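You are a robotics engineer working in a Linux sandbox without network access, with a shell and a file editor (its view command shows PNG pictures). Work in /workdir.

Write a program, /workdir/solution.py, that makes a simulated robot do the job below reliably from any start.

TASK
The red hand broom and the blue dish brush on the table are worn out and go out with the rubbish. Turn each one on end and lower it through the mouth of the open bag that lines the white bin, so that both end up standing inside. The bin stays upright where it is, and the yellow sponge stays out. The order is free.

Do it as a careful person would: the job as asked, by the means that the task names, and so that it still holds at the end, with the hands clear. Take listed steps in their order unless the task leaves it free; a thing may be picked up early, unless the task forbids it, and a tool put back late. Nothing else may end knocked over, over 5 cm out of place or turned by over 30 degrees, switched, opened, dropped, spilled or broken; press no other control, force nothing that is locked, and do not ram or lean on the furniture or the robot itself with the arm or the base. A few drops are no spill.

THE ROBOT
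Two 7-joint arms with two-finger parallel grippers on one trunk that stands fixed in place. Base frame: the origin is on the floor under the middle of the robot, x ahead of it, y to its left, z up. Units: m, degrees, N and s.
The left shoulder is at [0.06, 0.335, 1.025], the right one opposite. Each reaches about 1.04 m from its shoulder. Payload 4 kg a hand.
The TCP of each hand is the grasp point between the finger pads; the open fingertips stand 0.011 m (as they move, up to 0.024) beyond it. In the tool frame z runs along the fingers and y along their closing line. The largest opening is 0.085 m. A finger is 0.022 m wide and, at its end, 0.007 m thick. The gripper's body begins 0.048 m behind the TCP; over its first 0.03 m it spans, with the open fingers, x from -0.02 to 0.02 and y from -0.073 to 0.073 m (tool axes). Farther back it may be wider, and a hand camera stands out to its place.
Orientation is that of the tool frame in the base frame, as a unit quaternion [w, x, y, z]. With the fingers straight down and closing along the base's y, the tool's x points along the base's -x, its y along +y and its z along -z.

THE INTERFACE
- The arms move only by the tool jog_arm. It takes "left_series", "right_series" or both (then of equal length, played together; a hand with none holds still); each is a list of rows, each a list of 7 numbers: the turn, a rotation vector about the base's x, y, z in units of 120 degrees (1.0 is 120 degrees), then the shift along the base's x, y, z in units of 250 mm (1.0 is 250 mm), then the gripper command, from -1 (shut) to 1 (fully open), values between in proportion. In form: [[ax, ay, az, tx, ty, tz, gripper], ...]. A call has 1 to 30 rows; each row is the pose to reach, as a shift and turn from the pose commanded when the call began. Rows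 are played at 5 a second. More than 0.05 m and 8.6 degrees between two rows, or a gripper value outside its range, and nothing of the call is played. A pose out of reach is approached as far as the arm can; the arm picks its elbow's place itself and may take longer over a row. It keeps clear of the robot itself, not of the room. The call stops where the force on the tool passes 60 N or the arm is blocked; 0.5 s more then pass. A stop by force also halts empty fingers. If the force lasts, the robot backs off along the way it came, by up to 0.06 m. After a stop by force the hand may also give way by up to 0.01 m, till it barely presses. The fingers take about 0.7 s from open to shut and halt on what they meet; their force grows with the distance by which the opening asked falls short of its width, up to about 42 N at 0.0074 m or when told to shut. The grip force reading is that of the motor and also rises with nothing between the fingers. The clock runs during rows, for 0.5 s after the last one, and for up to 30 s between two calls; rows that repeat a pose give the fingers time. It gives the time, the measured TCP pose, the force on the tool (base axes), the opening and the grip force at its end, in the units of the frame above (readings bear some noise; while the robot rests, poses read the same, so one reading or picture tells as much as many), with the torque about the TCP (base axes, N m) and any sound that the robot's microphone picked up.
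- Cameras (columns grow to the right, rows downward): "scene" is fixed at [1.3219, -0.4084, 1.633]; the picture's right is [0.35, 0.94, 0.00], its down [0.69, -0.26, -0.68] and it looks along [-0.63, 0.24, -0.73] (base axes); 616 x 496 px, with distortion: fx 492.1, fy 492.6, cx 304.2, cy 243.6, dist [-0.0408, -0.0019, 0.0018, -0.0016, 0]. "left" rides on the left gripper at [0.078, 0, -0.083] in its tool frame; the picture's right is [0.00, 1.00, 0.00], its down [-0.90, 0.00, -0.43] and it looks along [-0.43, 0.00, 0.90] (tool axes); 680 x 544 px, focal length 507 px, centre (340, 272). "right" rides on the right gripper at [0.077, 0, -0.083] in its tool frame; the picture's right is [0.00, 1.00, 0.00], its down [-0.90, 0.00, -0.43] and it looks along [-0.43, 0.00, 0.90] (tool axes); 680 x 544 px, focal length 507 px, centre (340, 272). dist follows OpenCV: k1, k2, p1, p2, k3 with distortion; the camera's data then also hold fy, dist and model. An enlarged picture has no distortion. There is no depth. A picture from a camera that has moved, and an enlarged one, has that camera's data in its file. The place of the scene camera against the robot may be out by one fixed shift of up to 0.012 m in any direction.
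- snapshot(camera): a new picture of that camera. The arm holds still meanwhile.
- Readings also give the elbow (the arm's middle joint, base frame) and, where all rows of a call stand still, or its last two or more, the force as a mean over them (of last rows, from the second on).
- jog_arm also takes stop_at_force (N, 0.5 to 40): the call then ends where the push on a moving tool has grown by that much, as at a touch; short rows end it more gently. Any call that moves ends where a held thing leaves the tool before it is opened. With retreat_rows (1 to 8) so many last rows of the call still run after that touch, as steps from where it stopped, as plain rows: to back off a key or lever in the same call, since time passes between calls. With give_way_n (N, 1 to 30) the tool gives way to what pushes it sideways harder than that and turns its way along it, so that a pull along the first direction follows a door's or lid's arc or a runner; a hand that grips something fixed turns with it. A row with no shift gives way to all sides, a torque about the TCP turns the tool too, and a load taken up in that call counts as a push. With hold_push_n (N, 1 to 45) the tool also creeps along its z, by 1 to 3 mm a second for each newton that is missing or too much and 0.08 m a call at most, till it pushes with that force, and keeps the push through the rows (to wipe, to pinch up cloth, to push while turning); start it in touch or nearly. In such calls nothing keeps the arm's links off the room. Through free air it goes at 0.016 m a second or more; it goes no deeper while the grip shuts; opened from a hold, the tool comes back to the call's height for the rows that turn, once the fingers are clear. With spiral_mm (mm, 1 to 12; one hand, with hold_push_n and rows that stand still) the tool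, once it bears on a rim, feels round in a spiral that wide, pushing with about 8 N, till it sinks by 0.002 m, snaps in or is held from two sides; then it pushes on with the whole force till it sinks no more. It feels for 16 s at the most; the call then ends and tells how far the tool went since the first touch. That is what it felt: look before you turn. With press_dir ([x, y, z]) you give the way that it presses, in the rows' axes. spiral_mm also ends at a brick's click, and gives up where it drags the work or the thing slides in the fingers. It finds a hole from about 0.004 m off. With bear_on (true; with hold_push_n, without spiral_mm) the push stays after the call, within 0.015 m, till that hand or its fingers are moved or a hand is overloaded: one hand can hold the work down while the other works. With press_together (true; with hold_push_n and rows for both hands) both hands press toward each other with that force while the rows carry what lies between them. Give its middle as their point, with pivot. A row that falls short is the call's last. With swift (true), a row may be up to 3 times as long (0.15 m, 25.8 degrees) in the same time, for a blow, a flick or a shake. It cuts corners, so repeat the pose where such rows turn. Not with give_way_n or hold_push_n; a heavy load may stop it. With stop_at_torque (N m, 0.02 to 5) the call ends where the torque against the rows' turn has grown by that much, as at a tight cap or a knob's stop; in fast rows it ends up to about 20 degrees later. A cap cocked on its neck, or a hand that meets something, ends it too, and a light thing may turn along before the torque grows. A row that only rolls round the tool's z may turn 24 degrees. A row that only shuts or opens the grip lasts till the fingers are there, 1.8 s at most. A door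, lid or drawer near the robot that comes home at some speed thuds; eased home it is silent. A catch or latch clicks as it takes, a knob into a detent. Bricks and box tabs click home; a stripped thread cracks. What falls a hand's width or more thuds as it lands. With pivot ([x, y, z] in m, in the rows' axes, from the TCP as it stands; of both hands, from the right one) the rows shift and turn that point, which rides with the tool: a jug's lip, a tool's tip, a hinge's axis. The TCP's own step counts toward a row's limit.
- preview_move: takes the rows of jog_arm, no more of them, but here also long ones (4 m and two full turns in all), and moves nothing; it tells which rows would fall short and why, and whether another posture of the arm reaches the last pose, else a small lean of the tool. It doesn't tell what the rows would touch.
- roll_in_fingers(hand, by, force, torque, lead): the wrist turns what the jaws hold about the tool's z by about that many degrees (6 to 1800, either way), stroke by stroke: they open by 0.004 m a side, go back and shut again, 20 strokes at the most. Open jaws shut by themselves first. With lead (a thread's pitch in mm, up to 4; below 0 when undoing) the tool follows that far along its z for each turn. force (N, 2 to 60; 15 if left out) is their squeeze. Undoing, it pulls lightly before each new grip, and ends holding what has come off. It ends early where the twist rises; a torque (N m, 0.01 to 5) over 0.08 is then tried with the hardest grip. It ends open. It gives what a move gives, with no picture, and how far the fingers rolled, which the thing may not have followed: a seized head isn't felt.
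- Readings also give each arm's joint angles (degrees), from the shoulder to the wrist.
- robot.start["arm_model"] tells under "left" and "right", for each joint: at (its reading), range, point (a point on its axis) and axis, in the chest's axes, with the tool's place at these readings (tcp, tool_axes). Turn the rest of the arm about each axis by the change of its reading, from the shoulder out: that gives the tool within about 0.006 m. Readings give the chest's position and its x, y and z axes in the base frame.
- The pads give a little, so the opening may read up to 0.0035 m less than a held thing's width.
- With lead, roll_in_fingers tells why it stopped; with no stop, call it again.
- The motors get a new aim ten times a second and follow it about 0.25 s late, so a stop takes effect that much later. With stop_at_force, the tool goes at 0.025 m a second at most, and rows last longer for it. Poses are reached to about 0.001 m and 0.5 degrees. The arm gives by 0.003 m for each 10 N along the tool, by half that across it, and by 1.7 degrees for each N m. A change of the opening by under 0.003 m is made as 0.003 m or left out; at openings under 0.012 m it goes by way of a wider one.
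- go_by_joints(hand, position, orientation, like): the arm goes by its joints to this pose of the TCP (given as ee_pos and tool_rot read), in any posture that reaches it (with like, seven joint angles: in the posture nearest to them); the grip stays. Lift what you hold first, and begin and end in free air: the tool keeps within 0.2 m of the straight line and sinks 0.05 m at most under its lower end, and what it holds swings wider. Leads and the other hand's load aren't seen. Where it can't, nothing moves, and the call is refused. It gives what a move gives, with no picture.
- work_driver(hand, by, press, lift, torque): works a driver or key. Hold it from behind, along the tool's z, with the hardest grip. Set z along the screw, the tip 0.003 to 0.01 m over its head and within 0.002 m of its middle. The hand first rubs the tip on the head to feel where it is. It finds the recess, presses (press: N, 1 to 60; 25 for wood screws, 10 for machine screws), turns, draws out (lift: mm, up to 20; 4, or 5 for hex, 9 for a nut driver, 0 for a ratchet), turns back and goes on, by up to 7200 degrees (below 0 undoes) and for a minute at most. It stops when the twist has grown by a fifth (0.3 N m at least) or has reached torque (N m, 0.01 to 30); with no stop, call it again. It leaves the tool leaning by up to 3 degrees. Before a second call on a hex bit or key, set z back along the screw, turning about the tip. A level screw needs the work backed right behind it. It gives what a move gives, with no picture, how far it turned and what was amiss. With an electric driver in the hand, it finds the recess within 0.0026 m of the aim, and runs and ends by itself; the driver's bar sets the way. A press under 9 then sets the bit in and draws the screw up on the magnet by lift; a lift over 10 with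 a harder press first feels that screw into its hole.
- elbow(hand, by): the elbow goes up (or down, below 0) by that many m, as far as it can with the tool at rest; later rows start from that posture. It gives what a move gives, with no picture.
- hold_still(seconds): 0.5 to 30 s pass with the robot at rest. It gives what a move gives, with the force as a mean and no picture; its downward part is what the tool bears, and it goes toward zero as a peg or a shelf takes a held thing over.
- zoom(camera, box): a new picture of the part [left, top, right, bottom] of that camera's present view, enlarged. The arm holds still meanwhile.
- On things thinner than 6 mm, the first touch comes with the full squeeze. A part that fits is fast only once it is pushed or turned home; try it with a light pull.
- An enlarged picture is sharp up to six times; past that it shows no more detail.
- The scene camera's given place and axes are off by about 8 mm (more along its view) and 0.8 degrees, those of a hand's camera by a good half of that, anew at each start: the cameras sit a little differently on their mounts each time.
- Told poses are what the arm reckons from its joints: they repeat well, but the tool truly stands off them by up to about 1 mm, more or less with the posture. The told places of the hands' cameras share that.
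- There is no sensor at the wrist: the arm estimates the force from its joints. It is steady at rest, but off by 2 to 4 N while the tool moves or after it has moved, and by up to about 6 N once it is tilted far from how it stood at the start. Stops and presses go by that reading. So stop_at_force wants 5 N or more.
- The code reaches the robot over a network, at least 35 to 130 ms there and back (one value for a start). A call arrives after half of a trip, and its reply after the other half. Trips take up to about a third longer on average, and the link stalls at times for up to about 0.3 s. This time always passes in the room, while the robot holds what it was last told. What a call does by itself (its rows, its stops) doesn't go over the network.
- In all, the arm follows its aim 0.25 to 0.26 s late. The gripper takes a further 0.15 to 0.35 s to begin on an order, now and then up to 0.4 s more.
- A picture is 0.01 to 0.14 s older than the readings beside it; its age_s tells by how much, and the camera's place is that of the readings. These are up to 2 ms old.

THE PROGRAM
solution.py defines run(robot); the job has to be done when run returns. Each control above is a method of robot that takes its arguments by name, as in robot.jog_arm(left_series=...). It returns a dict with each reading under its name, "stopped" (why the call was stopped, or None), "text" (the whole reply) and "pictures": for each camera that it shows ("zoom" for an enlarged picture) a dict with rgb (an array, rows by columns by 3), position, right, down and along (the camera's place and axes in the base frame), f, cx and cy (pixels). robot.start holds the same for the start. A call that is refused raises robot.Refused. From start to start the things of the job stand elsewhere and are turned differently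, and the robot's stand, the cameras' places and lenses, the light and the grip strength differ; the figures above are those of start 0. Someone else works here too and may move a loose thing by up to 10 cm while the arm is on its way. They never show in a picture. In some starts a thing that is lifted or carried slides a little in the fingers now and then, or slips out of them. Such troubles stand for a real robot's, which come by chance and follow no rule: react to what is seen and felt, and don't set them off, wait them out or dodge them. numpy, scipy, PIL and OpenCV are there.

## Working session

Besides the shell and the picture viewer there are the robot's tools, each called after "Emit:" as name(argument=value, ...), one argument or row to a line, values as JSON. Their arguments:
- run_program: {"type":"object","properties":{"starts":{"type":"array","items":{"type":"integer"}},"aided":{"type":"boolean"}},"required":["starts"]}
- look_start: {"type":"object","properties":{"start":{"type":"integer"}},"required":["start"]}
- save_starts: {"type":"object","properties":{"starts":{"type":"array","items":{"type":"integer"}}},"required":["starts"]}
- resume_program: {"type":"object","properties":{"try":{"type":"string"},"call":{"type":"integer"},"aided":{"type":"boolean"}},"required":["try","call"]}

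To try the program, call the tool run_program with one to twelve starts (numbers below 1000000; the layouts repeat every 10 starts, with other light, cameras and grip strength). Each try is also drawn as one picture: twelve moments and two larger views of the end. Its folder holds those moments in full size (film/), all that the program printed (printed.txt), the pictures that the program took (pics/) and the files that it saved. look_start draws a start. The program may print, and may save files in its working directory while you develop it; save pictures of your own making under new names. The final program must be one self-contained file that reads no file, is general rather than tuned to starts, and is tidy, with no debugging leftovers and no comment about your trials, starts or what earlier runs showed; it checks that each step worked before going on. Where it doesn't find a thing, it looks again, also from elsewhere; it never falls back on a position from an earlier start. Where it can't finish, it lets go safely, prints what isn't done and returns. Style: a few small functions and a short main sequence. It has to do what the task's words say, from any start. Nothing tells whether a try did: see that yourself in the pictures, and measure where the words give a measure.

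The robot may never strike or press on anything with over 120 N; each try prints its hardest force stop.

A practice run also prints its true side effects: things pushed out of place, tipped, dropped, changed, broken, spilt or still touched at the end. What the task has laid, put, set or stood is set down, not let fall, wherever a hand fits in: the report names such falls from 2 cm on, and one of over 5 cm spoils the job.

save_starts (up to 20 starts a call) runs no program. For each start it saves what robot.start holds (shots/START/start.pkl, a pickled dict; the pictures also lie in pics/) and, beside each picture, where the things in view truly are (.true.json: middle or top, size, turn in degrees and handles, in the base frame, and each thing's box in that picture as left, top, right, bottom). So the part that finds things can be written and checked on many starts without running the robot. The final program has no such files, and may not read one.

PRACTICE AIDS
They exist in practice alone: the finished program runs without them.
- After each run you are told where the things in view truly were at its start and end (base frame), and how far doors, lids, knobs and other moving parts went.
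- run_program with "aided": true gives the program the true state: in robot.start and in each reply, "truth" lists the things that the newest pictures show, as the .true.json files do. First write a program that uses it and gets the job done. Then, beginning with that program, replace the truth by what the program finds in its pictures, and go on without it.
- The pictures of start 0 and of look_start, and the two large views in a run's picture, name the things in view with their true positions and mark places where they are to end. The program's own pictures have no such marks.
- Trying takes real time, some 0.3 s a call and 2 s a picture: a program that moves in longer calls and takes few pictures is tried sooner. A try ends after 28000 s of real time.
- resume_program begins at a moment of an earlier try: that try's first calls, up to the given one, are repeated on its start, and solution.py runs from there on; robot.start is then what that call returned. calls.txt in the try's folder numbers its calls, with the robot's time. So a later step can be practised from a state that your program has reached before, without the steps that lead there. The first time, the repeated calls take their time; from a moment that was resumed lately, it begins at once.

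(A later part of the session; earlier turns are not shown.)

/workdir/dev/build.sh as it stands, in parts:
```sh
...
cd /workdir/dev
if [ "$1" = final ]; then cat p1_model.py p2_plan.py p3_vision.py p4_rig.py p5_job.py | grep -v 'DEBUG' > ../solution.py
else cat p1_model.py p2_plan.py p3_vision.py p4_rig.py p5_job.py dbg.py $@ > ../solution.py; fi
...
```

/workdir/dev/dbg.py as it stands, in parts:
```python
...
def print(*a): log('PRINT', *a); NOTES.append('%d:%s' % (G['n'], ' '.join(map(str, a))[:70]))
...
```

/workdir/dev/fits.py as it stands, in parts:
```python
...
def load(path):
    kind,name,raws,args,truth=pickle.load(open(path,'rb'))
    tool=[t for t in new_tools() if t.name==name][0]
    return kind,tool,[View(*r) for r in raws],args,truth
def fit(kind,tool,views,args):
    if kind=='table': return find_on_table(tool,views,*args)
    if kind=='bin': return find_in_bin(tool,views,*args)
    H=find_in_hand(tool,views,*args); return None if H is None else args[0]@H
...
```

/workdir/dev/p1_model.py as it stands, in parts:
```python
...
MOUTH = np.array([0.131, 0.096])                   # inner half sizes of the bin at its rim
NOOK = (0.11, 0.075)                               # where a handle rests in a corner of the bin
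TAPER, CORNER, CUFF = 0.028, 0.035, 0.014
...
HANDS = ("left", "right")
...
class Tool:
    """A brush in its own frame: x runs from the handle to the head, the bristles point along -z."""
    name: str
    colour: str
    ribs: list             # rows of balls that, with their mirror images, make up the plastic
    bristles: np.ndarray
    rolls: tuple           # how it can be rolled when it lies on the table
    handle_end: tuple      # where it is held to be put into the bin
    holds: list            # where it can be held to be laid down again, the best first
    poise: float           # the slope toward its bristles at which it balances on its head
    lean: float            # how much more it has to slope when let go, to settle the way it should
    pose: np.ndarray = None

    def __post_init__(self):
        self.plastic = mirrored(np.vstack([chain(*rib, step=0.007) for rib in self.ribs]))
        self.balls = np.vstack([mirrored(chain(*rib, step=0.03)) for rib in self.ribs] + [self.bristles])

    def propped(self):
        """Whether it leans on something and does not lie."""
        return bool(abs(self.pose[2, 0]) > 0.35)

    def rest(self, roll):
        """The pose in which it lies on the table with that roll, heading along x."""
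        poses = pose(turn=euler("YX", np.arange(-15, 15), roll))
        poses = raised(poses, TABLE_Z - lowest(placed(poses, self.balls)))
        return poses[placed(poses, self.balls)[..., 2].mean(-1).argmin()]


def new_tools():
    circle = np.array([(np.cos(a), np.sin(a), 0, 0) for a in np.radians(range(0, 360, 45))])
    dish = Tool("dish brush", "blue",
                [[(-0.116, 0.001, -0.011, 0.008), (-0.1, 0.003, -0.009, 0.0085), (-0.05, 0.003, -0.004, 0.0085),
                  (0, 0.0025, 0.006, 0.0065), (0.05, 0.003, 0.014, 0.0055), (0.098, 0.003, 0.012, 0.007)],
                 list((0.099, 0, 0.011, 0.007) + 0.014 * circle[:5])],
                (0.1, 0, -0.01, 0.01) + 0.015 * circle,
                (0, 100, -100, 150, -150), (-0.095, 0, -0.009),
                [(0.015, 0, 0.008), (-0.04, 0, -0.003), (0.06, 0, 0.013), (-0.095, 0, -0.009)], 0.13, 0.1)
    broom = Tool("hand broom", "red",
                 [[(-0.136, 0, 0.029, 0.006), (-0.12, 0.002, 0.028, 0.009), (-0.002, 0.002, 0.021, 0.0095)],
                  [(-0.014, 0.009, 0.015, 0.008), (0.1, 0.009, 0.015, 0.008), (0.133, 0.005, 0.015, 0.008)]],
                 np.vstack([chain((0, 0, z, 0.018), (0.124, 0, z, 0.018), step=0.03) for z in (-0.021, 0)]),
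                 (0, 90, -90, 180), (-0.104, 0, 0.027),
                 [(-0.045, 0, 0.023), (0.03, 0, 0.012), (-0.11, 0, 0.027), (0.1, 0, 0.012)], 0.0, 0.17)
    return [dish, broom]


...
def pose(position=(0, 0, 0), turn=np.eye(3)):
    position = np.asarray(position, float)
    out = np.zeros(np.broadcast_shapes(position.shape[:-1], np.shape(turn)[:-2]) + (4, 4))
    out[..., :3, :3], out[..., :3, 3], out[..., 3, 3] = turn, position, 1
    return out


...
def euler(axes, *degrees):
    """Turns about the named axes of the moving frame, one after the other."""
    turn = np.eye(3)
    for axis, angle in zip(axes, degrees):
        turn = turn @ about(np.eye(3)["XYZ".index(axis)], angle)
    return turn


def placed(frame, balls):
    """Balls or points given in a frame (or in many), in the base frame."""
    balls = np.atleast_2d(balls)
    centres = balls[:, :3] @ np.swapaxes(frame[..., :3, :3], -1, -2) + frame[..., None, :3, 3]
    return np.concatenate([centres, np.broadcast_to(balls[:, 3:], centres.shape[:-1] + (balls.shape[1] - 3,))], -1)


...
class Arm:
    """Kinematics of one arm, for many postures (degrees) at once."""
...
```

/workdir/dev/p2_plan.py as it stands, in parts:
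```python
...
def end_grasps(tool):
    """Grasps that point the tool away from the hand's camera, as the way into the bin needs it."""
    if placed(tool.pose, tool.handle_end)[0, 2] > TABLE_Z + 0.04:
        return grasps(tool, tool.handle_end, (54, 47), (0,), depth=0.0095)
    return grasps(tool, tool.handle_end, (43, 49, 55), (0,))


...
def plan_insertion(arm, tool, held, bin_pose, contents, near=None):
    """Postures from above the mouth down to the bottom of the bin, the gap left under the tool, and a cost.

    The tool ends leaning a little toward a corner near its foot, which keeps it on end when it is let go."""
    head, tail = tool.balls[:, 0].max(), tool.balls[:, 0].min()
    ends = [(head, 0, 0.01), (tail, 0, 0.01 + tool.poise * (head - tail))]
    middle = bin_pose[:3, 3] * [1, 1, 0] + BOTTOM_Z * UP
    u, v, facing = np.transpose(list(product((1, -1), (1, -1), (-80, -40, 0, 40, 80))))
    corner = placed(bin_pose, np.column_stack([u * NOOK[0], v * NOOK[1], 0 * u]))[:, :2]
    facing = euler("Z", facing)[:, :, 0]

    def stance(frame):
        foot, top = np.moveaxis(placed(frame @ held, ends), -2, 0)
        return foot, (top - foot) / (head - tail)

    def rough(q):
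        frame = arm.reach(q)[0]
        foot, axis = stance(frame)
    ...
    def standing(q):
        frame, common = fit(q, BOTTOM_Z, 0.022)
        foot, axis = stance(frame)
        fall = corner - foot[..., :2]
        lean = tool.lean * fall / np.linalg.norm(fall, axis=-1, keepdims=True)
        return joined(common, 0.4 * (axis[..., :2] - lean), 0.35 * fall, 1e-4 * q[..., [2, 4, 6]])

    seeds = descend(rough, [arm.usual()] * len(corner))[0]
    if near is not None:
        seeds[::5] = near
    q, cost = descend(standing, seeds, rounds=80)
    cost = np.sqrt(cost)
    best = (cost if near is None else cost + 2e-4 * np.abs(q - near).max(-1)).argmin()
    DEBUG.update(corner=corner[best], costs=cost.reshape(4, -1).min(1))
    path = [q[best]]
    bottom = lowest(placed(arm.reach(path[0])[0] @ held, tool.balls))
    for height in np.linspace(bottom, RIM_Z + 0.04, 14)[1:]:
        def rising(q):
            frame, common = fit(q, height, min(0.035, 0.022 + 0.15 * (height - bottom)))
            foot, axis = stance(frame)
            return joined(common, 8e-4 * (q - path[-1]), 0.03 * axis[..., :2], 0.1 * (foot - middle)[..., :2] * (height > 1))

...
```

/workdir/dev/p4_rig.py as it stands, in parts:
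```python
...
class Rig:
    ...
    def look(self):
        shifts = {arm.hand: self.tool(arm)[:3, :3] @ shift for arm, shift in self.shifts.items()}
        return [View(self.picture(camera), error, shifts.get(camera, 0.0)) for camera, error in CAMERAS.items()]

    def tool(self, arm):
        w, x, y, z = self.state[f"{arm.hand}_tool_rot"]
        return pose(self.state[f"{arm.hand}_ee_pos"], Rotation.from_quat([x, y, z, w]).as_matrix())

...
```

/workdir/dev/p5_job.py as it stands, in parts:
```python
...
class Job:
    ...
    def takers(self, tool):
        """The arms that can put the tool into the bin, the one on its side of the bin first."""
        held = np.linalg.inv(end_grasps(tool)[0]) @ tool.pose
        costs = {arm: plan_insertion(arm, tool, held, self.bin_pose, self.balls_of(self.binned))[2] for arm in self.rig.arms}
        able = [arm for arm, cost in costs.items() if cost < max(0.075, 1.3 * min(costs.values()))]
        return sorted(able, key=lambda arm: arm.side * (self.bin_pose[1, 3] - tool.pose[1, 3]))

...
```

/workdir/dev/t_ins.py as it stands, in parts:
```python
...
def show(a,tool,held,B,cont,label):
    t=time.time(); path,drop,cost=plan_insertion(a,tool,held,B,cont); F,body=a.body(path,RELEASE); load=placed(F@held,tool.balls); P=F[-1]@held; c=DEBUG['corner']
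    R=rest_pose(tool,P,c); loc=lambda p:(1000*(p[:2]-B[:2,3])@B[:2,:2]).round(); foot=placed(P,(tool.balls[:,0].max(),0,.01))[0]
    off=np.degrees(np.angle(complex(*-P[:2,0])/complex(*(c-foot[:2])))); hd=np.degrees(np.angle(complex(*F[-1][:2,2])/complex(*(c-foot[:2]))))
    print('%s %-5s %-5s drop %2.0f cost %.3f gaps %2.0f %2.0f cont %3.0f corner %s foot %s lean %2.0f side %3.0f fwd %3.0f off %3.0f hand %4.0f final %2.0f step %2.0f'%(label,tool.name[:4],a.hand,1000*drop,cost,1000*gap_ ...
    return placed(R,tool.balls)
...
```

```bash
cd /workdir/dev; python3 rels.py '039*' dish; python3 rels.py '039*' hand; cd ../runs; cut -c1-250 039_start12/log.txt | grep -v "insertion" | sed -n 1,48p
```

```text
039_1 c[-21 -21] top[-16 -40] ln 18 y-176 t78 > c[-30 -34] top[-28 -59] ln 23 y172 t76 > c[-69 -19] top[-88 -53] ln 37 z 0.854
039_17 c[-20 -18] top[-15 -36] ln 17 y-177 t80 > c[ -5 -55] top[ -5 -67] ln 11 y175 t106 > c[ -5 -55] top[ -5 -67] ln 11 z 0.870
039_2 c[22 -9] top[ 14 -16] ln  9 y-170 t87 > c[71 38] top[92 60] ln 28 y51 t107 > c[70 38] top[92 60] ln 28 z 0.861
039_27 c[-26 -27] top[-22 -45] ln 17 y-179 t80 > c[-17 -57] top[-18 -70] ln 12 y178 t107 > c[-18 -57] top[-19 -70] ln 12 z 0.870
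039_7 c[-19 -24] top[-13 -44] ln 19 y-175 t78 > c[-28 -38] top[-25 -58] ln 18 y176 t83 > c[-77 -37] top[-98 -57] ln 26 z 0.861
039_1 c[-11 -31] top[ -5 -25] ln  6 y127 t80 > c[ -5 -29] top[  4 -22] ln  7 y128 t82 > c[ -5 -29] top[  4 -22] ln  7 z 0.894
039_12 c[50 11] top[79 -3] ln 21 y116 t95 > c[58 26] top[75  5] ln 19 y93 t93 > c[75 17] top[100 -13] ln 26 z 0.898
039_17 c[-71 -23] top[-60 -21] ln  7 y149 t80 > c[-71 -16] top[-61 -12] ln  7 y141 t81 > c[-74 -11] top[-64  -4] ln  8 z 0.894
039_2 c[-59  38] top[-51  32] ln  6 y137 t80 > c[-56  36] top[-46  29] ln  8 y137 t82 > c[-56  36] top[-46  29] ln  8 z 0.894
039_27 c[23  3] top[ -5 -22] ln 25 y125 t100 > c[ -3 -15] top[-69 -53] ln 59 y118 t133 > c[ -3 -15] top[-69 -53] ln 59 z 0.873
039_7 c[ 15 -39] top[ 15 -29] ln  7 y107 t78 > c[ 22 -39] top[ 25 -27] ln  8 y110 t81 > c[ 30 -45] top[ 39 -37] ln  8 z 0.894
[ 15  27.6] bin 3 [ 0.82   0.075 -3.441] clarity 17 err [ 8. -4.] 1.6
[ 15  27.6] 1 table dish brush [ 0.753 -0.149  0.77 ] yaw  178 tilt   0 lean 90 cost 13 cov 1.00 marg 15.6 | err [ 3 -2  0] true yaw 178 tilt 0
[ 15  27.6] 2 table hand broom [0.674 0.425 0.789] yaw -106 tilt   0 lean 90 cost 6 cov 1.00 marg 20.2 | err [ 4 -6  0] true yaw -107 tilt 0
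[ 15  27.6] relaying 204 ('right', array([ 0.737, -0.149,  0.781]), array([ 0.698, -0.264,  0.781]))
[ 21  46.4] bin 3 [  0.82    0.072 173.903] clarity 15 err [ 8. -7.] -1.1
[ 21  46.4] 3 table dish brush [ 0.755 -0.148  0.77 ] yaw  178 tilt   1 lean 90 cost 10 cov 1.00 marg 18.9 | err [ 5 -1  0] true yaw 178 tilt 0
[ 27  54.6] 4 hand alpha -105 tcp [16.  0. 11.] -> alpha -104 tcp [17. -0.  6.] w [(0.0189, 31.7)] [ 0.757 -0.148  0.775] yaw  176 tilt   1 lean 89 cost 23 cov 1.00 marg 12.3 | err [7 0 5] true yaw 177 tilt 4
[ 31  57.0] 5 hand alpha -105 tcp [16.  0. 11.] -> alpha -107 tcp [18. -0.  8.] w [(0.0189, 31.8)] [ 0.757 -0.149  0.832] yaw  178 tilt   2 lean 88 cost 26 cov 0.98 marg 8.7 | err [7 0 2] true yaw 178 tilt 4
[ 37  73.7] 6 hand alpha -107 tcp [18. -0.  8.] -> alpha -104 tcp [19.  0.  6.] w [(0.0189, 31.9)] [ 0.697 -0.262  0.898] yaw  -60 tilt   1 lean 89 cost 21 cov 0.55 marg 8.8 | err [-5  8  5] true yaw -60 tilt 4
[ 39  78.2] stopped: jog_arm stopped in row 1 (right hand): the force on the tool changed by as much as was asked; the  [([0.6985, -0.2644, 0.7808], [-0.2, 0.0, 1.9])]
[ 44  81.8] 7 table dish brush [ 0.69  -0.248  0.776] yaw  -60 tilt   1 lean 89 cost 18 cov 0.97 marg 9.1 | err [-4  7  6] true yaw -60 tilt 4
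[ 50  93.8] bin 3 [  0.82    0.072 174.459] clarity 15 err [ 8. -7.] -0.5
[ 50  93.8] 8 table dish brush [ 0.685 -0.24   0.775] yaw  -60 tilt   1 lean 89 cost 16 cov 1.00 marg 12.1 | err [-9 15  5] true yaw -60 tilt 4
[ 56 100.4] 9 hand alpha -43 tcp [-97.   0.  -3.] -> alpha -42 tcp [-93.   0.   2.] w [(0.024, 32.0)] [ 0.68  -0.237  0.769] yaw  -61 tilt   2 lean 88 cost 27 cov 0.70 marg 3.0 | err [-14  18  -1] true yaw -60 tilt 4 !!ERR
[ 57 102.5] stopped: jog_arm stopped in row 3 (right hand): the held thing left the tool; the commanded pose is now the [([0.6356, -0.1561, 0.8348], [0.3, 0.1, 1.7])]
[ 57 102.5] PRINT the dish brush is not in the hand
[ 63 112.5] bin 3 [ 0.82   0.075 -3.791] clarity 16 err [ 8. -4.] 1.2
[ 63 112.5] 10 table dish brush [ 0.693 -0.243  0.77 ] yaw  -59 tilt   1 lean 90 cost 20 cov 1.00 marg 4.1 | err [2 5 0] true yaw -60 tilt 0
[ 63 112.5] 11 table hand broom [0.672 0.424 0.789] yaw -106 tilt   0 lean 90 cost 5 cov 1.00 marg 23.6 | err [ 2 -7  0] true yaw -107 tilt 0
[ 69 129.1] bin 3 [  0.82    0.072 174.271] clarity 15 err [ 8. -7.] -0.7
[ 69 129.1] 12 table dish brush [ 0.684 -0.239  0.77 ] yaw  -60 tilt   1 lean 90 cost 15 cov 1.00 marg 12.2 | err [-7  9  0] true yaw -60 tilt 0
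[ 75 136.4] 13 hand alpha -43 tcp [-97.   0.   4.] -> alpha -41 tcp [-94.   0.   3.] w [(0.0243, 32.2)] [ 0.682 -0.236  0.769] yaw  -59 tilt   2 lean 88 cost 26 cov 0.80 marg 3.6 | err [-8 13 -1] true yaw -59 tilt 0
[ 79 138.5] 14 hand alpha -43 tcp [-97.   0.   4.] -> alpha -41 tcp [-96.  -0.   5.] w [(0.0243, 31.7)] [ 0.682 -0.239  0.825] yaw  -60 tilt   2 lean 88 cost 23 cov 0.67 marg 3.5 | err [-9 10 -3] true yaw -60 tilt 0
[ 81 154.9] stopped: jog_arm stopped in row 13 (right hand): the held thing left the tool; the commanded pose is now th [([0.7358, -0.0525, 1.3482], [0.4, -0.5, 0.6])]
[ 81 154.9] PRINT the right arm stopped: stopped in row 13 (right hand): the held thing left the tool; the commanded pose is now the measured one
[ 88 164.0] bin 3 [ 0.821  0.075 -3.742] clarity 17 err [ 9. -4.] 1.3
[ 88 164.0] 15 table dish brush NONE cover 0.03 truth [0.266, -0.03, 0.02]
[ 88 164.0] 16 table hand broom [0.672 0.425 0.789] yaw -106 tilt   0 lean 90 cost 5 cov 1.00 marg 23.5 | err [ 2 -6  0] true yaw -107 tilt 0
[ 93 173.3] 17 inbin dish brush NONE cover 0.00
[100 187.6] bin 6 [  0.819   0.076 174.096] clarity 21 err [ 7. -3.] -0.9
[100 187.6] 18 table dish brush NONE cover 0.03
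[100 187.6] 19 table hand broom [0.672 0.425 0.789] yaw -106 tilt   0 lean 90 cost 14 cov 1.00 marg 39.9 | err [ 2 -6  0] true yaw -107 tilt 0
[107 207.2] 20 inbin dish brush NONE cover 0.00
[114 219.7] bin 9 [ 0.817  0.075 -3.209] clarity 45 err [ 5. -4.] 1.8
[114 219.7] 21 table dish brush NONE cover 0.03 truth [0.266, -0.03, 0.02]
[114 219.7] 22 table hand broom [0.672 0.425 0.79 ] yaw -106 tilt   1 lean 90 cost 34 cov 1.00 marg 50.7 | err [ 2 -6  1] true yaw -107 tilt 0
[121 253.2] 23 inbin dish brush NONE cover 0.00 truth [0.266, -0.03, 0.02]
[121 253.2] PRINT the dish brush was not found
[126 259.7] bin 3 [ 0.82   0.075 -4.323] clarity 17 err [ 8. -4.] 0.7
[126 259.7] 24 table dish brush NONE cover 0.05
[126 259.7] 25 table hand broom [0.673 0.424 0.789] yaw -106 tilt   0 lean 90 cost 8 cov 1.00 marg 20.0 | err [ 3 -7  0] true yaw -107 tilt 0
[126 259.7] relaying 498 ('left', array([0.685, 0.467, 0.815]), array([0.667, 0.469, 0.815]))
[133 276.8] bin 3 [0.792 0.064 5.058] clarity 7 err [-20. -15.] 10.1
[133 276.8] 26 table hand broom [0.669 0.424 0.789] yaw -106 tilt   0 lean 90 cost 6 cov 1.00 marg 18.2 | err [-1 -7  0] true yaw -107 tilt 0
[139 283.6] 27 hand alpha -90 tcp [-45.   0.  26.] -> alpha -90 tcp [-45.  -0.  24.] w [(0.0219, 31.7)] [0.668 0.424 0.791] yaw -106 tilt   1 lean 90 cost 8 cov 1.00 marg 5.7 | err [-2 -7  2] true yaw -106 tilt 0
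[143 285.6] 28 hand alpha -90 tcp [-45.   0.  26.] -> alpha -87 tcp [-46.   0.  24.] w [(0.0219, 32.1)] [0.67  0.425 0.849] yaw -106 tilt   4 lean 86 cost 8 cov 1.00 marg 6.0 | err [-2 -7  3] true yaw -106 tilt 3
[148 297.3] 29 hand alpha -87 tcp [-46.   0.  24.] -> alpha -89 tcp [-45.  -0.  22.] w [(0.0219, 31.2)] [0.689 0.431 0.918] yaw  -60 tilt   1 lean 89 cost 7 cov 0.93 marg 3.1 | err [ 4 -7  6] true yaw -60 tilt 3
[150 301.8] stopped: jog_arm stopped in row 1 (left hand): the force on the tool changed by as much as was asked; the c [([0.6684, 0.4688, 0.816], [0.4, -0.8, -0.3])]
```

```bash
cd /workdir/runs; for r in 17 27 2; do echo == $r; grep -B5 -A2 PRINT 039_start$r/log.txt | grep -v insertion | cut -c1-250; done
```

```text
== 17
[ 15  28.8] relaying 144 ('right', array([ 0.802, -0.306,  0.782]), array([ 0.73 , -0.301,  0.782]))
[ 21  47.6] bin 3 [ 0.824 -0.004 89.194] clarity 12 err [-1. -4.] -0.8
[ 21  47.6] 3 table dish brush [ 0.801 -0.292  0.77 ] yaw  -87 tilt   0 lean 90 cost 5 cov 1.00 marg 15.3 | err [0 8 0] true yaw -87 tilt 0
[ 26  60.0] PRINT the dish brush is not in the hand
[ 32  69.1] bin 3 [ 0.824 -0.001 88.806] clarity 20 err [-1. -1.] -1.2
[ 32  69.1] 4 table dish brush [ 0.88  -0.301  0.77 ] yaw  -87 tilt   0 lean 90 cost 5 cov 1.00 marg 10.5 | err [-4  9  0] true yaw -88 tilt 4
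== 27
[ 14  27.9] relaying 153 ('right', array([ 0.804, -0.315,  0.782]), array([ 0.73 , -0.301,  0.782]))
[ 20  46.9] bin 3 [ 0.833 -0.008 91.309] clarity 12 err [ 8. -8.] 1.3
[ 20  46.9] 3 table dish brush [ 0.801 -0.297  0.77 ] yaw  -87 tilt   1 lean 90 cost 4 cov 1.00 marg 14.1 | err [0 3 0] true yaw -87 tilt 0
[ 25  59.0] PRINT the dish brush is not in the hand
[ 31  68.1] bin 3 [ 0.827 -0.005 88.359] clarity 18 err [ 2. -5.] -1.6
[ 31  68.1] 4 table dish brush [ 0.748 -0.326  0.77 ] yaw  -87 tilt   0 lean 90 cost 4 cov 1.00 marg 12.8 | err [1 1 0] true yaw -87 tilt 0
--
[ 65 121.6] bin 3 [ 0.833 -0.008 91.249] clarity 12 err [ 8. -8.] 1.2
[ 65 121.6] 11 table dish brush [ 0.689 -0.326  0.77 ] yaw  -60 tilt   0 lean 90 cost 4 cov 1.00 marg 9.6 | err [-3  4  0] true yaw -60 tilt 4
[ 67 127.1] stopped: jog_arm stopped in row 2 (right hand): the force on the tool changed by as much as was asked; the  [([0.6421, -0.2415, 0.7714], [-2.0, -0.3, 5.1])]
[ 68 128.7] PRINT the right arm stopped: stopped in row 2 (right hand): the force on the tool changed by as much as was asked; the commanded pose now lies on the row's line, as far along as the tool got
[ 74 138.8] bin 3 [ 0.828 -0.005 88.542] clarity 18 err [ 3. -5.] -1.5
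[ 74 138.8] 12 table dish brush [ 0.692 -0.33   0.77 ] yaw  -60 tilt   0 lean 90 cost 4 cov 1.00 marg 9.9 | err [0 0 0] true yaw -60 tilt 4
== 2
[ 15  29.1] relaying 186 ('right', array([ 0.732, -0.145,  0.781]), array([ 0.698, -0.264,  0.781]))
[ 21  46.7] bin 3 [ 0.807  0.075 -4.918] clarity 16 err [-5. -4.] 0.1
[ 21  46.7] 3 table dish brush [ 0.748 -0.146  0.77 ] yaw  177 tilt   1 lean 90 cost 8 cov 1.00 marg 13.5 | err [-2  1  0] true yaw 178 tilt 0
[ 23  52.7] stopped: jog_arm stopped in row 2 (right hand): the force on the tool changed by as much as was asked; the  [([0.733, -0.1451, 0.8004], [-0.5, -0.4, 3.0])]
[ 24  54.3] PRINT the right arm stopped: stopped in row 2 (right hand): the force on the tool changed by as much as was asked; the commanded pose now lies on the row's line, as far along as the tool got
[ 30  63.5] bin 3 [  0.806   0.075 174.5  ] clarity 19 err [-6. -4.] -0.5
[ 30  63.5] 4 table dish brush [ 0.833 -0.117  0.77 ] yaw  176 tilt   0 lean 90 cost 6 cov 1.00 marg 9.9 | err [-4  0  0] true yaw 177 tilt 0
```

```bash
cd /workdir/runs; for r in 1 27; do grep -E "inbin|insertion|release" 039_start$r/log.txt | cut -c1-215 | tail -13; echo; done; cd ../dev; tail -12 fits.py
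```

```text
[ 31  54.5] insertion right drop 0.000 cost 0.044 gaps 0.013 0.021 cont 0.945 q [17 65 -6 20 -4 63 10] corner [ 0.896 -0.113] foot [ 0.817 -0.029] z 0.974 tilt 81
[ 37  73.9] insertion right drop 0.000 cost 0.043 gaps 0.014 0.022 cont 0.945 q [17 66 -6 18 -4 65  9] corner [ 0.896 -0.113] foot [ 0.817 -0.029] z 0.975 tilt 81
[ 44  95.6] release at [ 0.861 -0.024  0.981] F [0.4, -1.2, -0.7] {'dish': ([0.843, -0.024, 0.879], -176.0, 78, [[0.862, -0.019, 0.941]])}
[ 47  97.5] released {'dish': ([0.856, -0.033, 0.876], 172.0, 76, [[0.881, -0.032, 0.936]])}
[ 55 110.9] 7 inbin dish brush [ 0.848 -0.072  0.861] yaw  159 tilt  85 lean 27 cost 6 cov 0.92 marg 1.9 | err [8 1 7] true yaw 158 tilt 113
[ 60 117.7] insertion left drop 0.001 cost 0.054 gaps 0.014 0.013 cont 0.023 q [ 12  61 -13  30 -15  53  43] corner [ 0.895 -0.113] foot [0.84  0.018] z 1.006 tilt 80
[ 60 117.7] insertion right drop 0.000 cost 0.034 gaps 0.018 0.013 cont 0.063 q [ 16  68 -17  16 -10  60  38] corner [0.897 0.107] foot [0.835 0.039] z 1.006 tilt 81
[ 78 147.0] insertion left drop 0.001 cost 0.053 gaps 0.015 0.014 cont 0.023 q [ 11  62 -20  28  -7  55  40] corner [ 0.895 -0.113] foot [0.84  0.018] z 1.006 tilt 80
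[ 83 163.0] insertion left drop 0.001 cost 0.054 gaps 0.015 0.013 cont 0.022 q [ 11  62 -21  29  -7  54  39] corner [ 0.895 -0.113] foot [0.839 0.017] z 1.006 tilt 80
[ 90 184.8] release at [ 0.852 -0.014  1.003] F [0.2, -0.9, -2.4] {'hand': ([0.853, -0.014, 0.895], 127.0, 80, [[0.847, -0.008, 0.982]]), 'dish': ([0.84, -0.073, 0.854], 158.0, 113, [[0.874, -0.092, 0.906]])}
[ 93 186.6] released {'hand': ([0.851, -0.008, 0.894], 128.0, 82, [[0.844, 0.001, 0.981]]), 'dish': ([0.84, -0.072, 0.854], 158.0, 113, [[0.874, -0.092, 0.906]])}
[101 200.9] 13 inbin dish brush [ 0.846 -0.069  0.859] yaw  152 tilt 116 lean 35 cost 6 cov 0.78 marg 0.5 | err [6 3 5] true yaw 158 tilt 113
[101 200.9] 14 inbin hand broom [ 0.849 -0.009  0.897] yaw  112 tilt  83 lean  7 cost 5 cov 0.66 marg 0.1 | err [-2 -1  3] true yaw 128 tilt 82

[103 205.1] release at [ 0.867 -0.028  0.981] F [-3.3, 2.3, -3.0] {'dish': ([0.851, -0.027, 0.879], -179.0, 80, [[0.869, -0.023, 0.941]])}
[106 207.0] released {'dish': ([0.882, -0.018, 0.87], 178.0, 107, [[0.895, -0.02, 0.934]])}
[114 220.7] 18 inbin dish brush [ 0.887 -0.017  0.874] yaw  160 tilt 104 lean 14 cost 5 cov 0.85 marg 1.1 | err [5 1 4] true yaw 178 tilt 107
[119 228.5] insertion left drop 0.008 cost 0.084 gaps 0.011 0.007 cont 0.015 q [ 32  68  60  12 -38  72 -28] corner [0.905 0.103] foot [0.819 0.045] z 1.012 tilt 74
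[119 228.5] insertion right drop 0.000 cost 0.039 gaps 0.018 0.012 cont 0.025 q [ 15  69 -15  12 -15  65  39] corner [0.905 0.103] foot [0.824 0.041] z 1.005 tilt 81
[151 283.4] insertion left drop 0.001 cost 0.062 gaps 0.012 0.019 cont 0.023 q [ 18  66  10  12 -27  73  33] corner [ 0.901 -0.117] foot [0.816 0.029] z 1.000 tilt 99
[151 283.4] insertion right drop 0.002 cost 0.054 gaps 0.012 0.021 cont 0.025 q [ 23  67  34  12 -51  70  27] corner [0.905 0.103] foot [0.819 0.036] z 1.003 tilt 96
[167 302.6] insertion left drop 0.001 cost 0.062 gaps 0.012 0.018 cont 0.023 q [ 18  66   7  12 -24  72  33] corner [ 0.901 -0.117] foot [0.815 0.026] z 1.000 tilt 99
[173 318.6] insertion left drop 0.000 cost 0.063 gaps 0.012 0.020 cont 0.023 q [ 18  66   9  12 -24  73  31] corner [ 0.901 -0.117] foot [0.819 0.032] z 1.001 tilt 99
[180 343.5] release at [ 0.84  -0.001  1.004] F [0.3, -0.6, 0.7] {'hand': ([0.823, 0.023, 0.898], 125.0, 100, [[0.847, -0.006, 0.978]]), 'dish': ([0.882, -0.018, 0.87], 178.0, 107, [[0.895, -0.02, 0.934]])}
[183 345.6] released {'hand': ([0.84, -0.003, 0.873], 118.0, 133, [[0.876, -0.07, 0.918]]), 'dish': ([0.882, -0.019, 0.87], 180.0, 106, [[0.895, -0.021, 0.934]])}
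[191 359.2] 29 inbin dish brush [ 0.896 -0.027  0.879] yaw  -80 tilt  84 lean  6 cost 4 cov 0.68 marg 0.5 | err [14 -8  9] true yaw 180 tilt 106
[191 359.2] 30 inbin hand broom [ 0.847 -0.013  0.891] yaw  114 tilt 112 lean 22 cost 4 cov 0.80 marg 0.4 | err [  7 -10  18] true yaw 118 tilt 133 !!ERR

    h=int(half*zoom)
    if c is None: c=np.array(im.shape[1::-1])/2
    u,w=np.clip(c,0,np.array(im.shape[1::-1])-1).astype(int)
    return np.pad(im,((h,h),(h,h),(0,0)))[w:w+2*h,u:u+2*h].copy()
if __name__=='__main__':
    ims=[]
    for p in sys.argv[1:]:
        p=glob.glob('/workdir/runs/'+p+'*')[0]
        kind,tool,views,args,truth=load(p); P=fit(kind,tool,views,args)
        print(p,None if P is None else P[:3,3],truth and truth['centre'],DEBUG['p'][DEBUG['best']], [v.raw[2] if hasattr(v,'raw') else 0 for v in views])
        ims+=[overlay(v,tool,P,truth) for v in views[:3]]
    tile(ims,3)
```

```bash
cd /workdir/dev; export OMP_NUM_THREADS=1 OPENBLAS_NUM_THREADS=1
python3 - <<'E'
s=open('p1_model.py').read()
s=s.replace("(0.1, 0, 0.012)], 0.0, 0.17)","(0.1, 0, 0.012)], 0.09, 0.0)")
s=s.replace("    lean: float            # how much more it has to slope when let go, to settle the way it should\n","    lean: float            # how much more it has to slope to settle into a corner; 0 if it stands unaided\n")
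open('p1_model.py','w').write(s)
s=open('p2_plan.py').read()
s=s.replace("""    The tool ends leaning a little toward a corner near its foot, which keeps it on end when it is let go.\"\"\"""","""    A tool that cannot stand unaided ends leaning toward a corner near its foot, which keeps it on end.\"\"\"""")
s=s.replace("""    corner = placed(bin_pose, np.column_stack([u * NOOK[0], v * NOOK[1], 0 * u]))[:, :2]
""","""    corner = placed(bin_pose, np.column_stack([u, v, 0 * u]) * NOOK)
    aim = (corner if tool.lean else 0.8 * middle + 0.2 * corner)[:, :2]
""").replace("fall = corner - foot[..., :2]","fall = aim - foot[..., :2]").replace("DEBUG.update(corner=corner[best]","DEBUG.update(corner=corner[best,:2]")
open('p2_plan.py','w').write(s)
s=open('p1_model.py').read()
s=s.replace("NOOK = (0.11, 0.075)   ","NOOK = (0.11, 0.075, 0)")
open('p1_model.py','w').write(s)
E
cat > t_ins4.py <<'E'
from t_ins import *
for i,dx in ((1,0.003),(2,0),(8,0),(6,0),(0,0),(3,0),(4,0),(9,0)):
    st,v=look(i); arms=[Arm(h,st) for h in HANDS]; tools=new_tools(); x,y,yaw=LAY[i][0]; B=pose([x+dx,y,0],euler('Z',yaw))
    d,b=tools; d.pose=pose([.7,0,.77]); cont=show(arms[1],d,np.linalg.inv(end_grasps(d)[0])@d.pose,B,np.zeros((0,4)),'L%d'%i)
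    for roll in (0,90,180):
        b.pose=pose([.7,0,0])@b.rest(roll); H=np.linalg.inv(end_grasps(b)[0]@pose(turn=euler('Y',-4)))@b.pose
        show(arms[int(i==0)],b,H,B,cont,'%3d'%roll)
E
python3 t_ins4.py | cut -c1-130
```

```text
L1 dish  right drop  0 cost 0.044 gaps 13 20 cont 945 corner [-1. -1.] foot [-27.   2.] lean 10 side  -4 fwd  10 off  51 hand   80
  0 hand  left  drop  3 cost 0.049 gaps 12  7 cont  17 corner [ 1. -1.] foot [ 46. -14.] lean 10 side  -1 fwd  10 off -92 hand  -8
 90 hand  left  drop  2 cost 0.039 gaps 12 13 cont  18 corner [ 1. -1.] foot [ 60. -39.] lean  7 side   3 fwd   6 off -125 hand  -
180 hand  left  drop  2 cost 0.043 gaps 12 10 cont  21 corner [ 1. -1.] foot [ 27. -44.] lean  2 side   2 fwd   1 off 132 hand -10
L2 dish  right drop  0 cost 0.044 gaps 13 21 cont 945 corner [-1.  1.] foot [-26.  -2.] lean 10 side   4 fwd   9 off -52 hand  -83
  0 hand  left  drop  0 cost 0.005 gaps 22 17 cont  29 corner [ 1. -1.] foot [ 32. -19.] lean  5 side   0 fwd   5 off   7 hand    
 90 hand  left  drop  0 cost 0.009 gaps 22 16 cont  27 corner [ 1. -1.] foot [42. -4.] lean  5 side  -0 fwd   5 off -60 hand   36 
180 hand  left  drop  0 cost 0.017 gaps 21 17 cont  27 corner [ 1. -1.] foot [ 61. -37.] lean  5 side  -0 fwd   5 off -174 hand   
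L8 dish  right drop  0 cost 0.044 gaps 13 21 cont 945 corner [-1.  1.] foot [-26.  -2.] lean 10 side   4 fwd   9 off -52 hand  -82
  0 hand  left  drop  0 cost 0.004 gaps 22 17 cont  29 corner [ 1. -1.] foot [ 32. -19.] lean  5 side   0 fwd   5 off   7 hand    
 90 hand  left  drop  0 cost 0.009 gaps 22 16 cont  27 corner [ 1. -1.] foot [42. -4.] lean  5 side  -0 fwd   5 off -61 hand   35 
180 hand  left  drop  0 cost 0.016 gaps 21 17 cont  27 corner [ 1. -1.] foot [ 60. -38.] lean  5 side  -0 fwd   5 off -174 hand   
L6 dish  right drop  0 cost 0.040 gaps 17 31 cont 945 corner [ 1. -1.] foot [33.  2.] lean 12 side   0 fwd  12 off  -1 hand   -1 f
  0 hand  left  drop  0 cost 0.006 gaps 21 17 cont  35 corner [-1. -1.] foot [-28. -19.] lean  5 side   0 fwd   5 off  -3 hand   -
 90 hand  left  drop  0 cost 0.007 gaps 21 21 cont  30 corner [-1. -1.] foot [-23. -27.] lean  5 side   0 fwd   5 off -89 hand    
180 hand  left  drop  0 cost 0.014 gaps 21 21 cont  28 corner [-1. -1.] foot [-54. -29.] lean  5 side  -0 fwd   5 off 169 hand  -1
L0 dish  right drop  0 cost 0.040 gaps 17 30 cont 945 corner [ 1. -1.] foot [33.  2.] lean 12 side   0 fwd  12 off  -1 hand   -2 f
  0 hand  right drop  0 cost 0.009 gaps 21 17 cont  35 corner [-1. -1.] foot [-28. -19.] lean  5 side   0 fwd   5 off  -3 hand   -
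 90 hand  right drop  0 cost 0.010 gaps 21 21 cont  30 corner [-1. -1.] foot [-23. -27.] lean  5 side   0 fwd   5 off -88 hand    
180 hand  right drop  0 cost 0.015 gaps 21 21 cont  28 corner [-1. -1.] foot [-54. -29.] lean  5 side  -0 fwd   5 off 168 hand  -1
L3 dish  right drop  0 cost 0.043 gaps 13 21 cont 945 corner [-1.  1.] foot [-34. -10.] lean 10 side  -4 fwd   9 off  46 hand   77
  0 hand  left  drop  2 cost 0.036 gaps 12 11 cont  21 corner [ 1. -1.] foot [ 30. -13.] lean  9 side  -0 fwd   9 off -97 hand  -9
 90 hand  left  drop  1 cost 0.019 gaps 13 15 cont  28 corner [1. 1.] foot [ 9. 17.] lean  6 side   1 fwd   6 off  23 hand  105 fi
180 hand  left  drop  1 cost 0.024 gaps 12 13 cont  25 corner [-1.  1.] foot [-7. 41.] lean  3 side   0 fwd   3 off 155 hand  -27 
L4 dish  right drop  0 cost 0.040 gaps 17 30 cont 945 corner [ 1. -1.] foot [33.  2.] lean 12 side   0 fwd  12 off  -1 hand   -2 f
  0 hand  left  drop  0 cost 0.003 gaps 21 17 cont  35 corner [-1. -1.] foot [-28. -19.] lean  5 side   0 fwd   5 off  -4 hand   -
 90 hand  left  drop  0 cost 0.004 gaps 21 26 cont  30 corner [-1. -1.] foot [-24. -25.] lean  5 side   0 fwd   5 off -97 hand   -
180 hand  left  drop  0 cost 0.013 gaps 21 21 cont  28 corner [-1. -1.] foot [-54. -29.] lean  5 side  -0 fwd   5 off 169 hand  -1
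L9 dish  right drop  0 cost 0.040 gaps 17 30 cont 945 corner [-1. -1.] foot [-33.   2.] lean 12 side   0 fwd  12 off  -1 hand   -2
  0 hand  left  drop  1 cost 0.028 gaps 12 13 cont  20 corner [1. 1.] foot [17. 17.] lean  8 side   1 fwd   8 off 113 hand  106 fi
 90 hand  left  drop  1 cost 0.020 gaps 13 15 cont  25 corner [1. 1.] foot [12. 16.] lean  5 side   2 fwd   5 off  31 hand  106 fi
180 hand  left  drop  1 cost 0.025 gaps 12 12 cont  22 corner [-1.  1.] foot [-7. 42.] lean  3 side  -0 fwd   3 off 146 hand  -26 
```

```bash
cd /workdir/dev; export OMP_NUM_THREADS=1 OPENBLAS_NUM_THREADS=1; sed -i 's/cost < max(0.075, 1.3 \* min/cost < max(0.06, 1.3 * min/' p5_job.py; grep -n "def tile" -A6 data.py; python3 fits.py 039_start12/fit_08 039_start12/fit_09 039_start12/fit_03; grep -h "hand alpha" ../runs/039_start12/log.txt | head -3 | cut -c1-100; ls /workdir/shots | tr '\n' ' '
```

```text
7:def tile(ims,cols,scale=1,out='/tmp/m.png'):
8-    ims=[cv2.resize(np.ascontiguousarray(i if i.ndim==3 else np.dstack([i]*3)),None,fx=scale,fy=scale,interpolation=cv2.INTER_AREA) for i in ims]
9-    h=max(i.shape[0] for i in ims); w=max(i.shape[1] for i in ims); M=np.zeros((h*((len(ims)+cols-1)//cols),w*cols,3),np.uint8)
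10-    for j,i in enumerate(ims): M[h*(j//cols):h*(j//cols)+i.shape[0],w*(j%cols):w*(j%cols)+i.shape[1]]=i
11-    cv2.imwrite(out,M[:,:,::-1])
12-SPONGE={0:(.937,-.35),1:(.983,-.295),2:(.968,-.252),3:(.98,-.338),4:(.875,-.247),5:(.914,-.293),6:(.923,-.302),7:(.986,-.289),8:(.978,-.24),9:(.883,-.351)}
13-def sponge(i): return np.array([(SPONGE[i][0]+.035*np.cos(a),SPONGE[i][1]+.035*np.sin(a),.766,.018) for a in np.linspace(0,6.28,10)])
/workdir/runs/039_start12/fit_08_table.pkl [ 0.682 -0.235  0.77 ] [0.694, -0.255, 0.77] [ 0.279  0.007  0.137  0.012 -0.022  0.015  0.156  0.208 -0.263  0.628 -0.162 -0.528] [0, 0, 0]
/workdir/runs/039_start12/fit_09_hand.pkl [ 0.68  -0.237  0.769] [0.694, -0.255, 0.77] [ 0.82   0.051 -0.012  0.302  0.059  0.266 -0.091 -0.064  0.023 -0.049 -0.253  0.271  0.441  0.277 -0.496] [0, 0, 0]
/workdir/runs/039_start12/fit_03_table.pkl [ 0.755 -0.148  0.77 ] [0.75, -0.147, 0.77] [-0.024 -0.071  0.155  0.058 -0.115 -0.015 -0.217  0.325 -0.291 -0.04  -0.673 -0.17   0.462  0.484 -0.757] [0, 0, 0]
[ 27  54.6] 4 hand alpha -105 tcp [16.  0. 11.] -> alpha -104 tcp [17. -0.  6.] w [(0.0189, 31.7)] [
[ 31  57.0] 5 hand alpha -105 tcp [16.  0. 11.] -> alpha -107 tcp [18. -0.  8.] w [(0.0189, 31.8)] [
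[ 37  73.7] 6 hand alpha -107 tcp [18. -0.  8.] -> alpha -104 tcp [19.  0.  6.] w [(0.0189, 31.9)] [
0 1 10 11 12 13 14 15 16 17 18 19 2 3 4 5 6 7 8 9 
```

View /tmp/m.png

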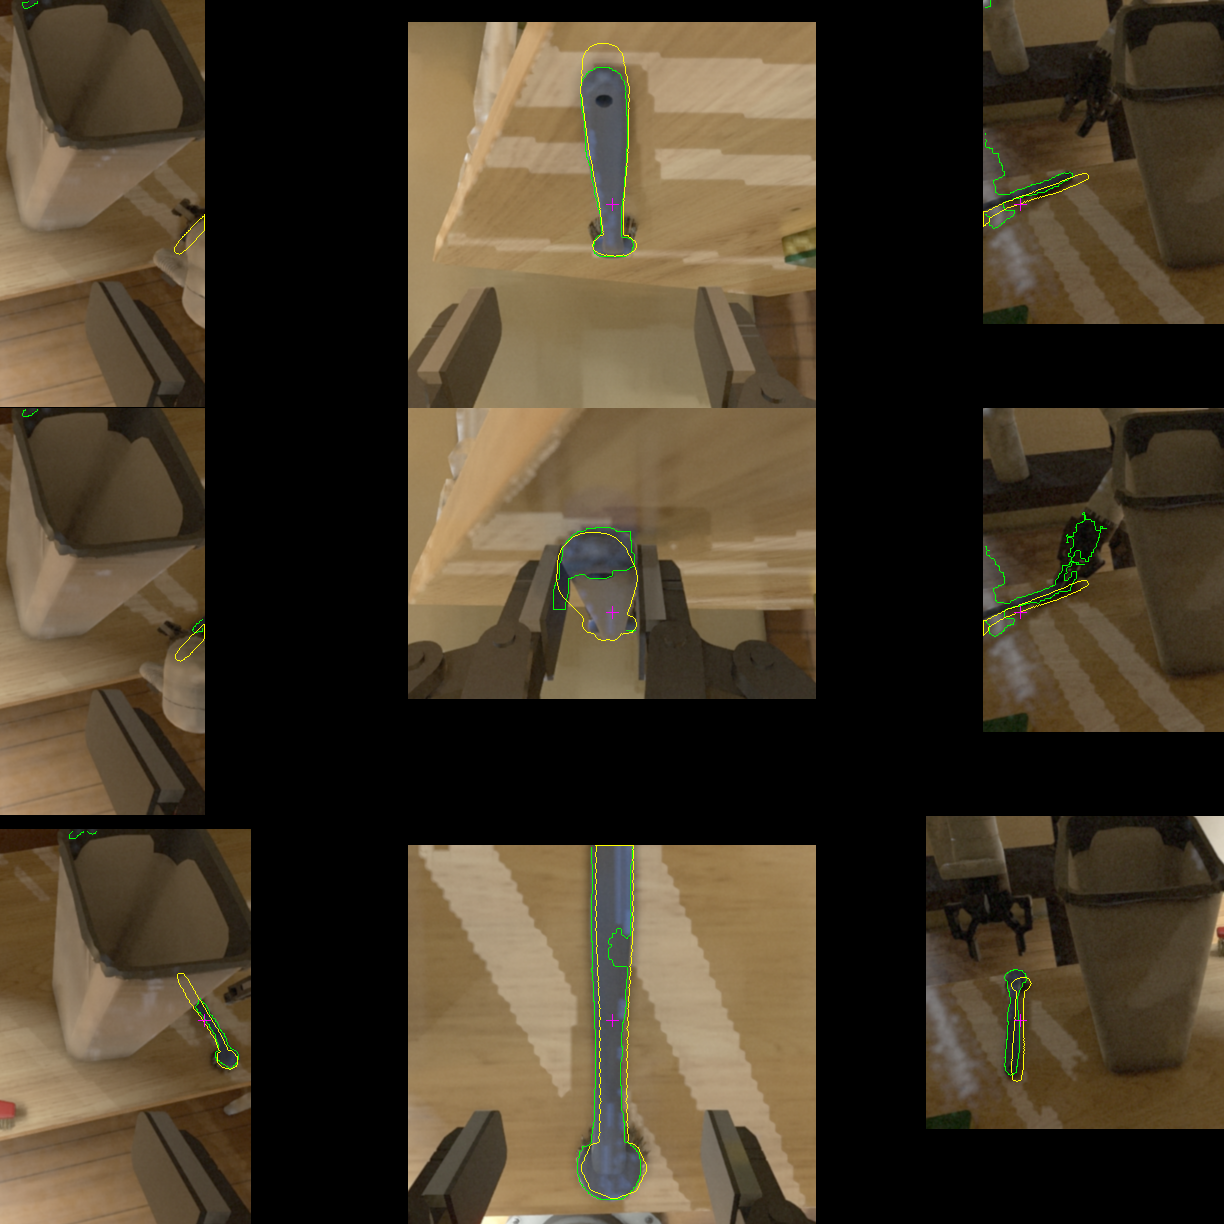

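```bash
cd /workdir/dev; export OMP_NUM_THREADS=1 OPENBLAS_NUM_THREADS=1
cat > t_ax.py <<'E'
from fits import *
from multiprocessing import Pool
def one(p):
    kind,name,raws,args,t=pickle.load(open(p,'rb'))
    if not t or len(raws)>3 or t['centre'][2]<.75: return
    kind,tool,views,args,t=load(p); near=min(np.linalg.norm(v.position-t['centre']) for v in views)<.3
    if kind=='table' and not near and hash(p[-14:].encode().hex().__len__()) and int(p.split('fit_')[1].split('_')[0])%3: return
    P=fit(kind,tool,views,args)
    if P is None: return
    h=1000*(placed(P,(-.065,0,-.006) if tool.name[0]=='d' else (-.086,0,.024))[0]-t['handles'][0])
    if np.abs(h).max()>40: return kind+tool.name[0]+' *'[int(near)],None,p
    return kind+tool.name[0]+' *'[int(near)],np.r_[h@P[:3,:3],np.degrees(np.arccos(P[2,2]))-t['tilt']],p
if __name__=='__main__':
    F=sorted(sum([glob.glob('/workdir/runs/%s/fit_*_%s.pkl'%(a,k)) for a in('037*','039*','029*') for k in sys.argv[1].split(',')],[]))
    R=[r for r in Pool(2).map(one,F,4) if r]
    for k in sorted({r[0] for r in R}):
        E=np.array([r[1] for r in R if r[0]==k and r[1] is not None]); print(k,len(E),'bad',sum(r[0]==k and r[1] is None for r in R),'mean',E.mean(0).round(1),'sd',E.std(0).round(1),'p95',np.percentile(abs(E),95,0).round(1),'max',abs(E).max(0).round(0))
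E
time python3 t_ax.py table,hand
```

```text
handd* 138 bad 3 mean [-7.  -0.2  0.8  4.7] sd [ 5.   1.9  3.3 17. ] p95 [15.3  3.   7.1 38.4] max [31. 12. 19. 77.]
handh* 137 bad 4 mean [-3.5  0.2 -0.4 -2.9] sd [ 5.4  2.8  2.9 22.9] p95 [14.6  5.2  3.5 80.3] max [23. 17. 21. 91.]
tabled  15 bad 0 mean [-4.5 -0.5 -0.5 -3.2] sd [3.8 1.9 1.7 8.9] p95 [11.9  3.6  3.5 18.5] max [13.  4.  4. 19.]
tabled* 83 bad 0 mean [-5.6  0.8  0.6 -4.2] sd [ 4.2  1.3  1.3 24.1] p95 [ 9.9  2.9  3.  11.1] max [ 25.   5.   5. 168.]
tableh  17 bad 0 mean [ 0.7 -1.8 -0.3  0.2] sd [4.5 3.8 1.2 0.3] p95 [6.8 7.5 1.7 0.8] max [7. 8. 5. 1.]
tableh* 62 bad 2 mean [-2.5  0.2 -0.2 -4. ] sd [ 3.6  1.9  0.5 18.8] p95 [10.7  3.3  1.2  0.9] max [12.  7.  3. 87.]
real	1m56.106s
user	3m31.349s
sys	0m16.836s
```

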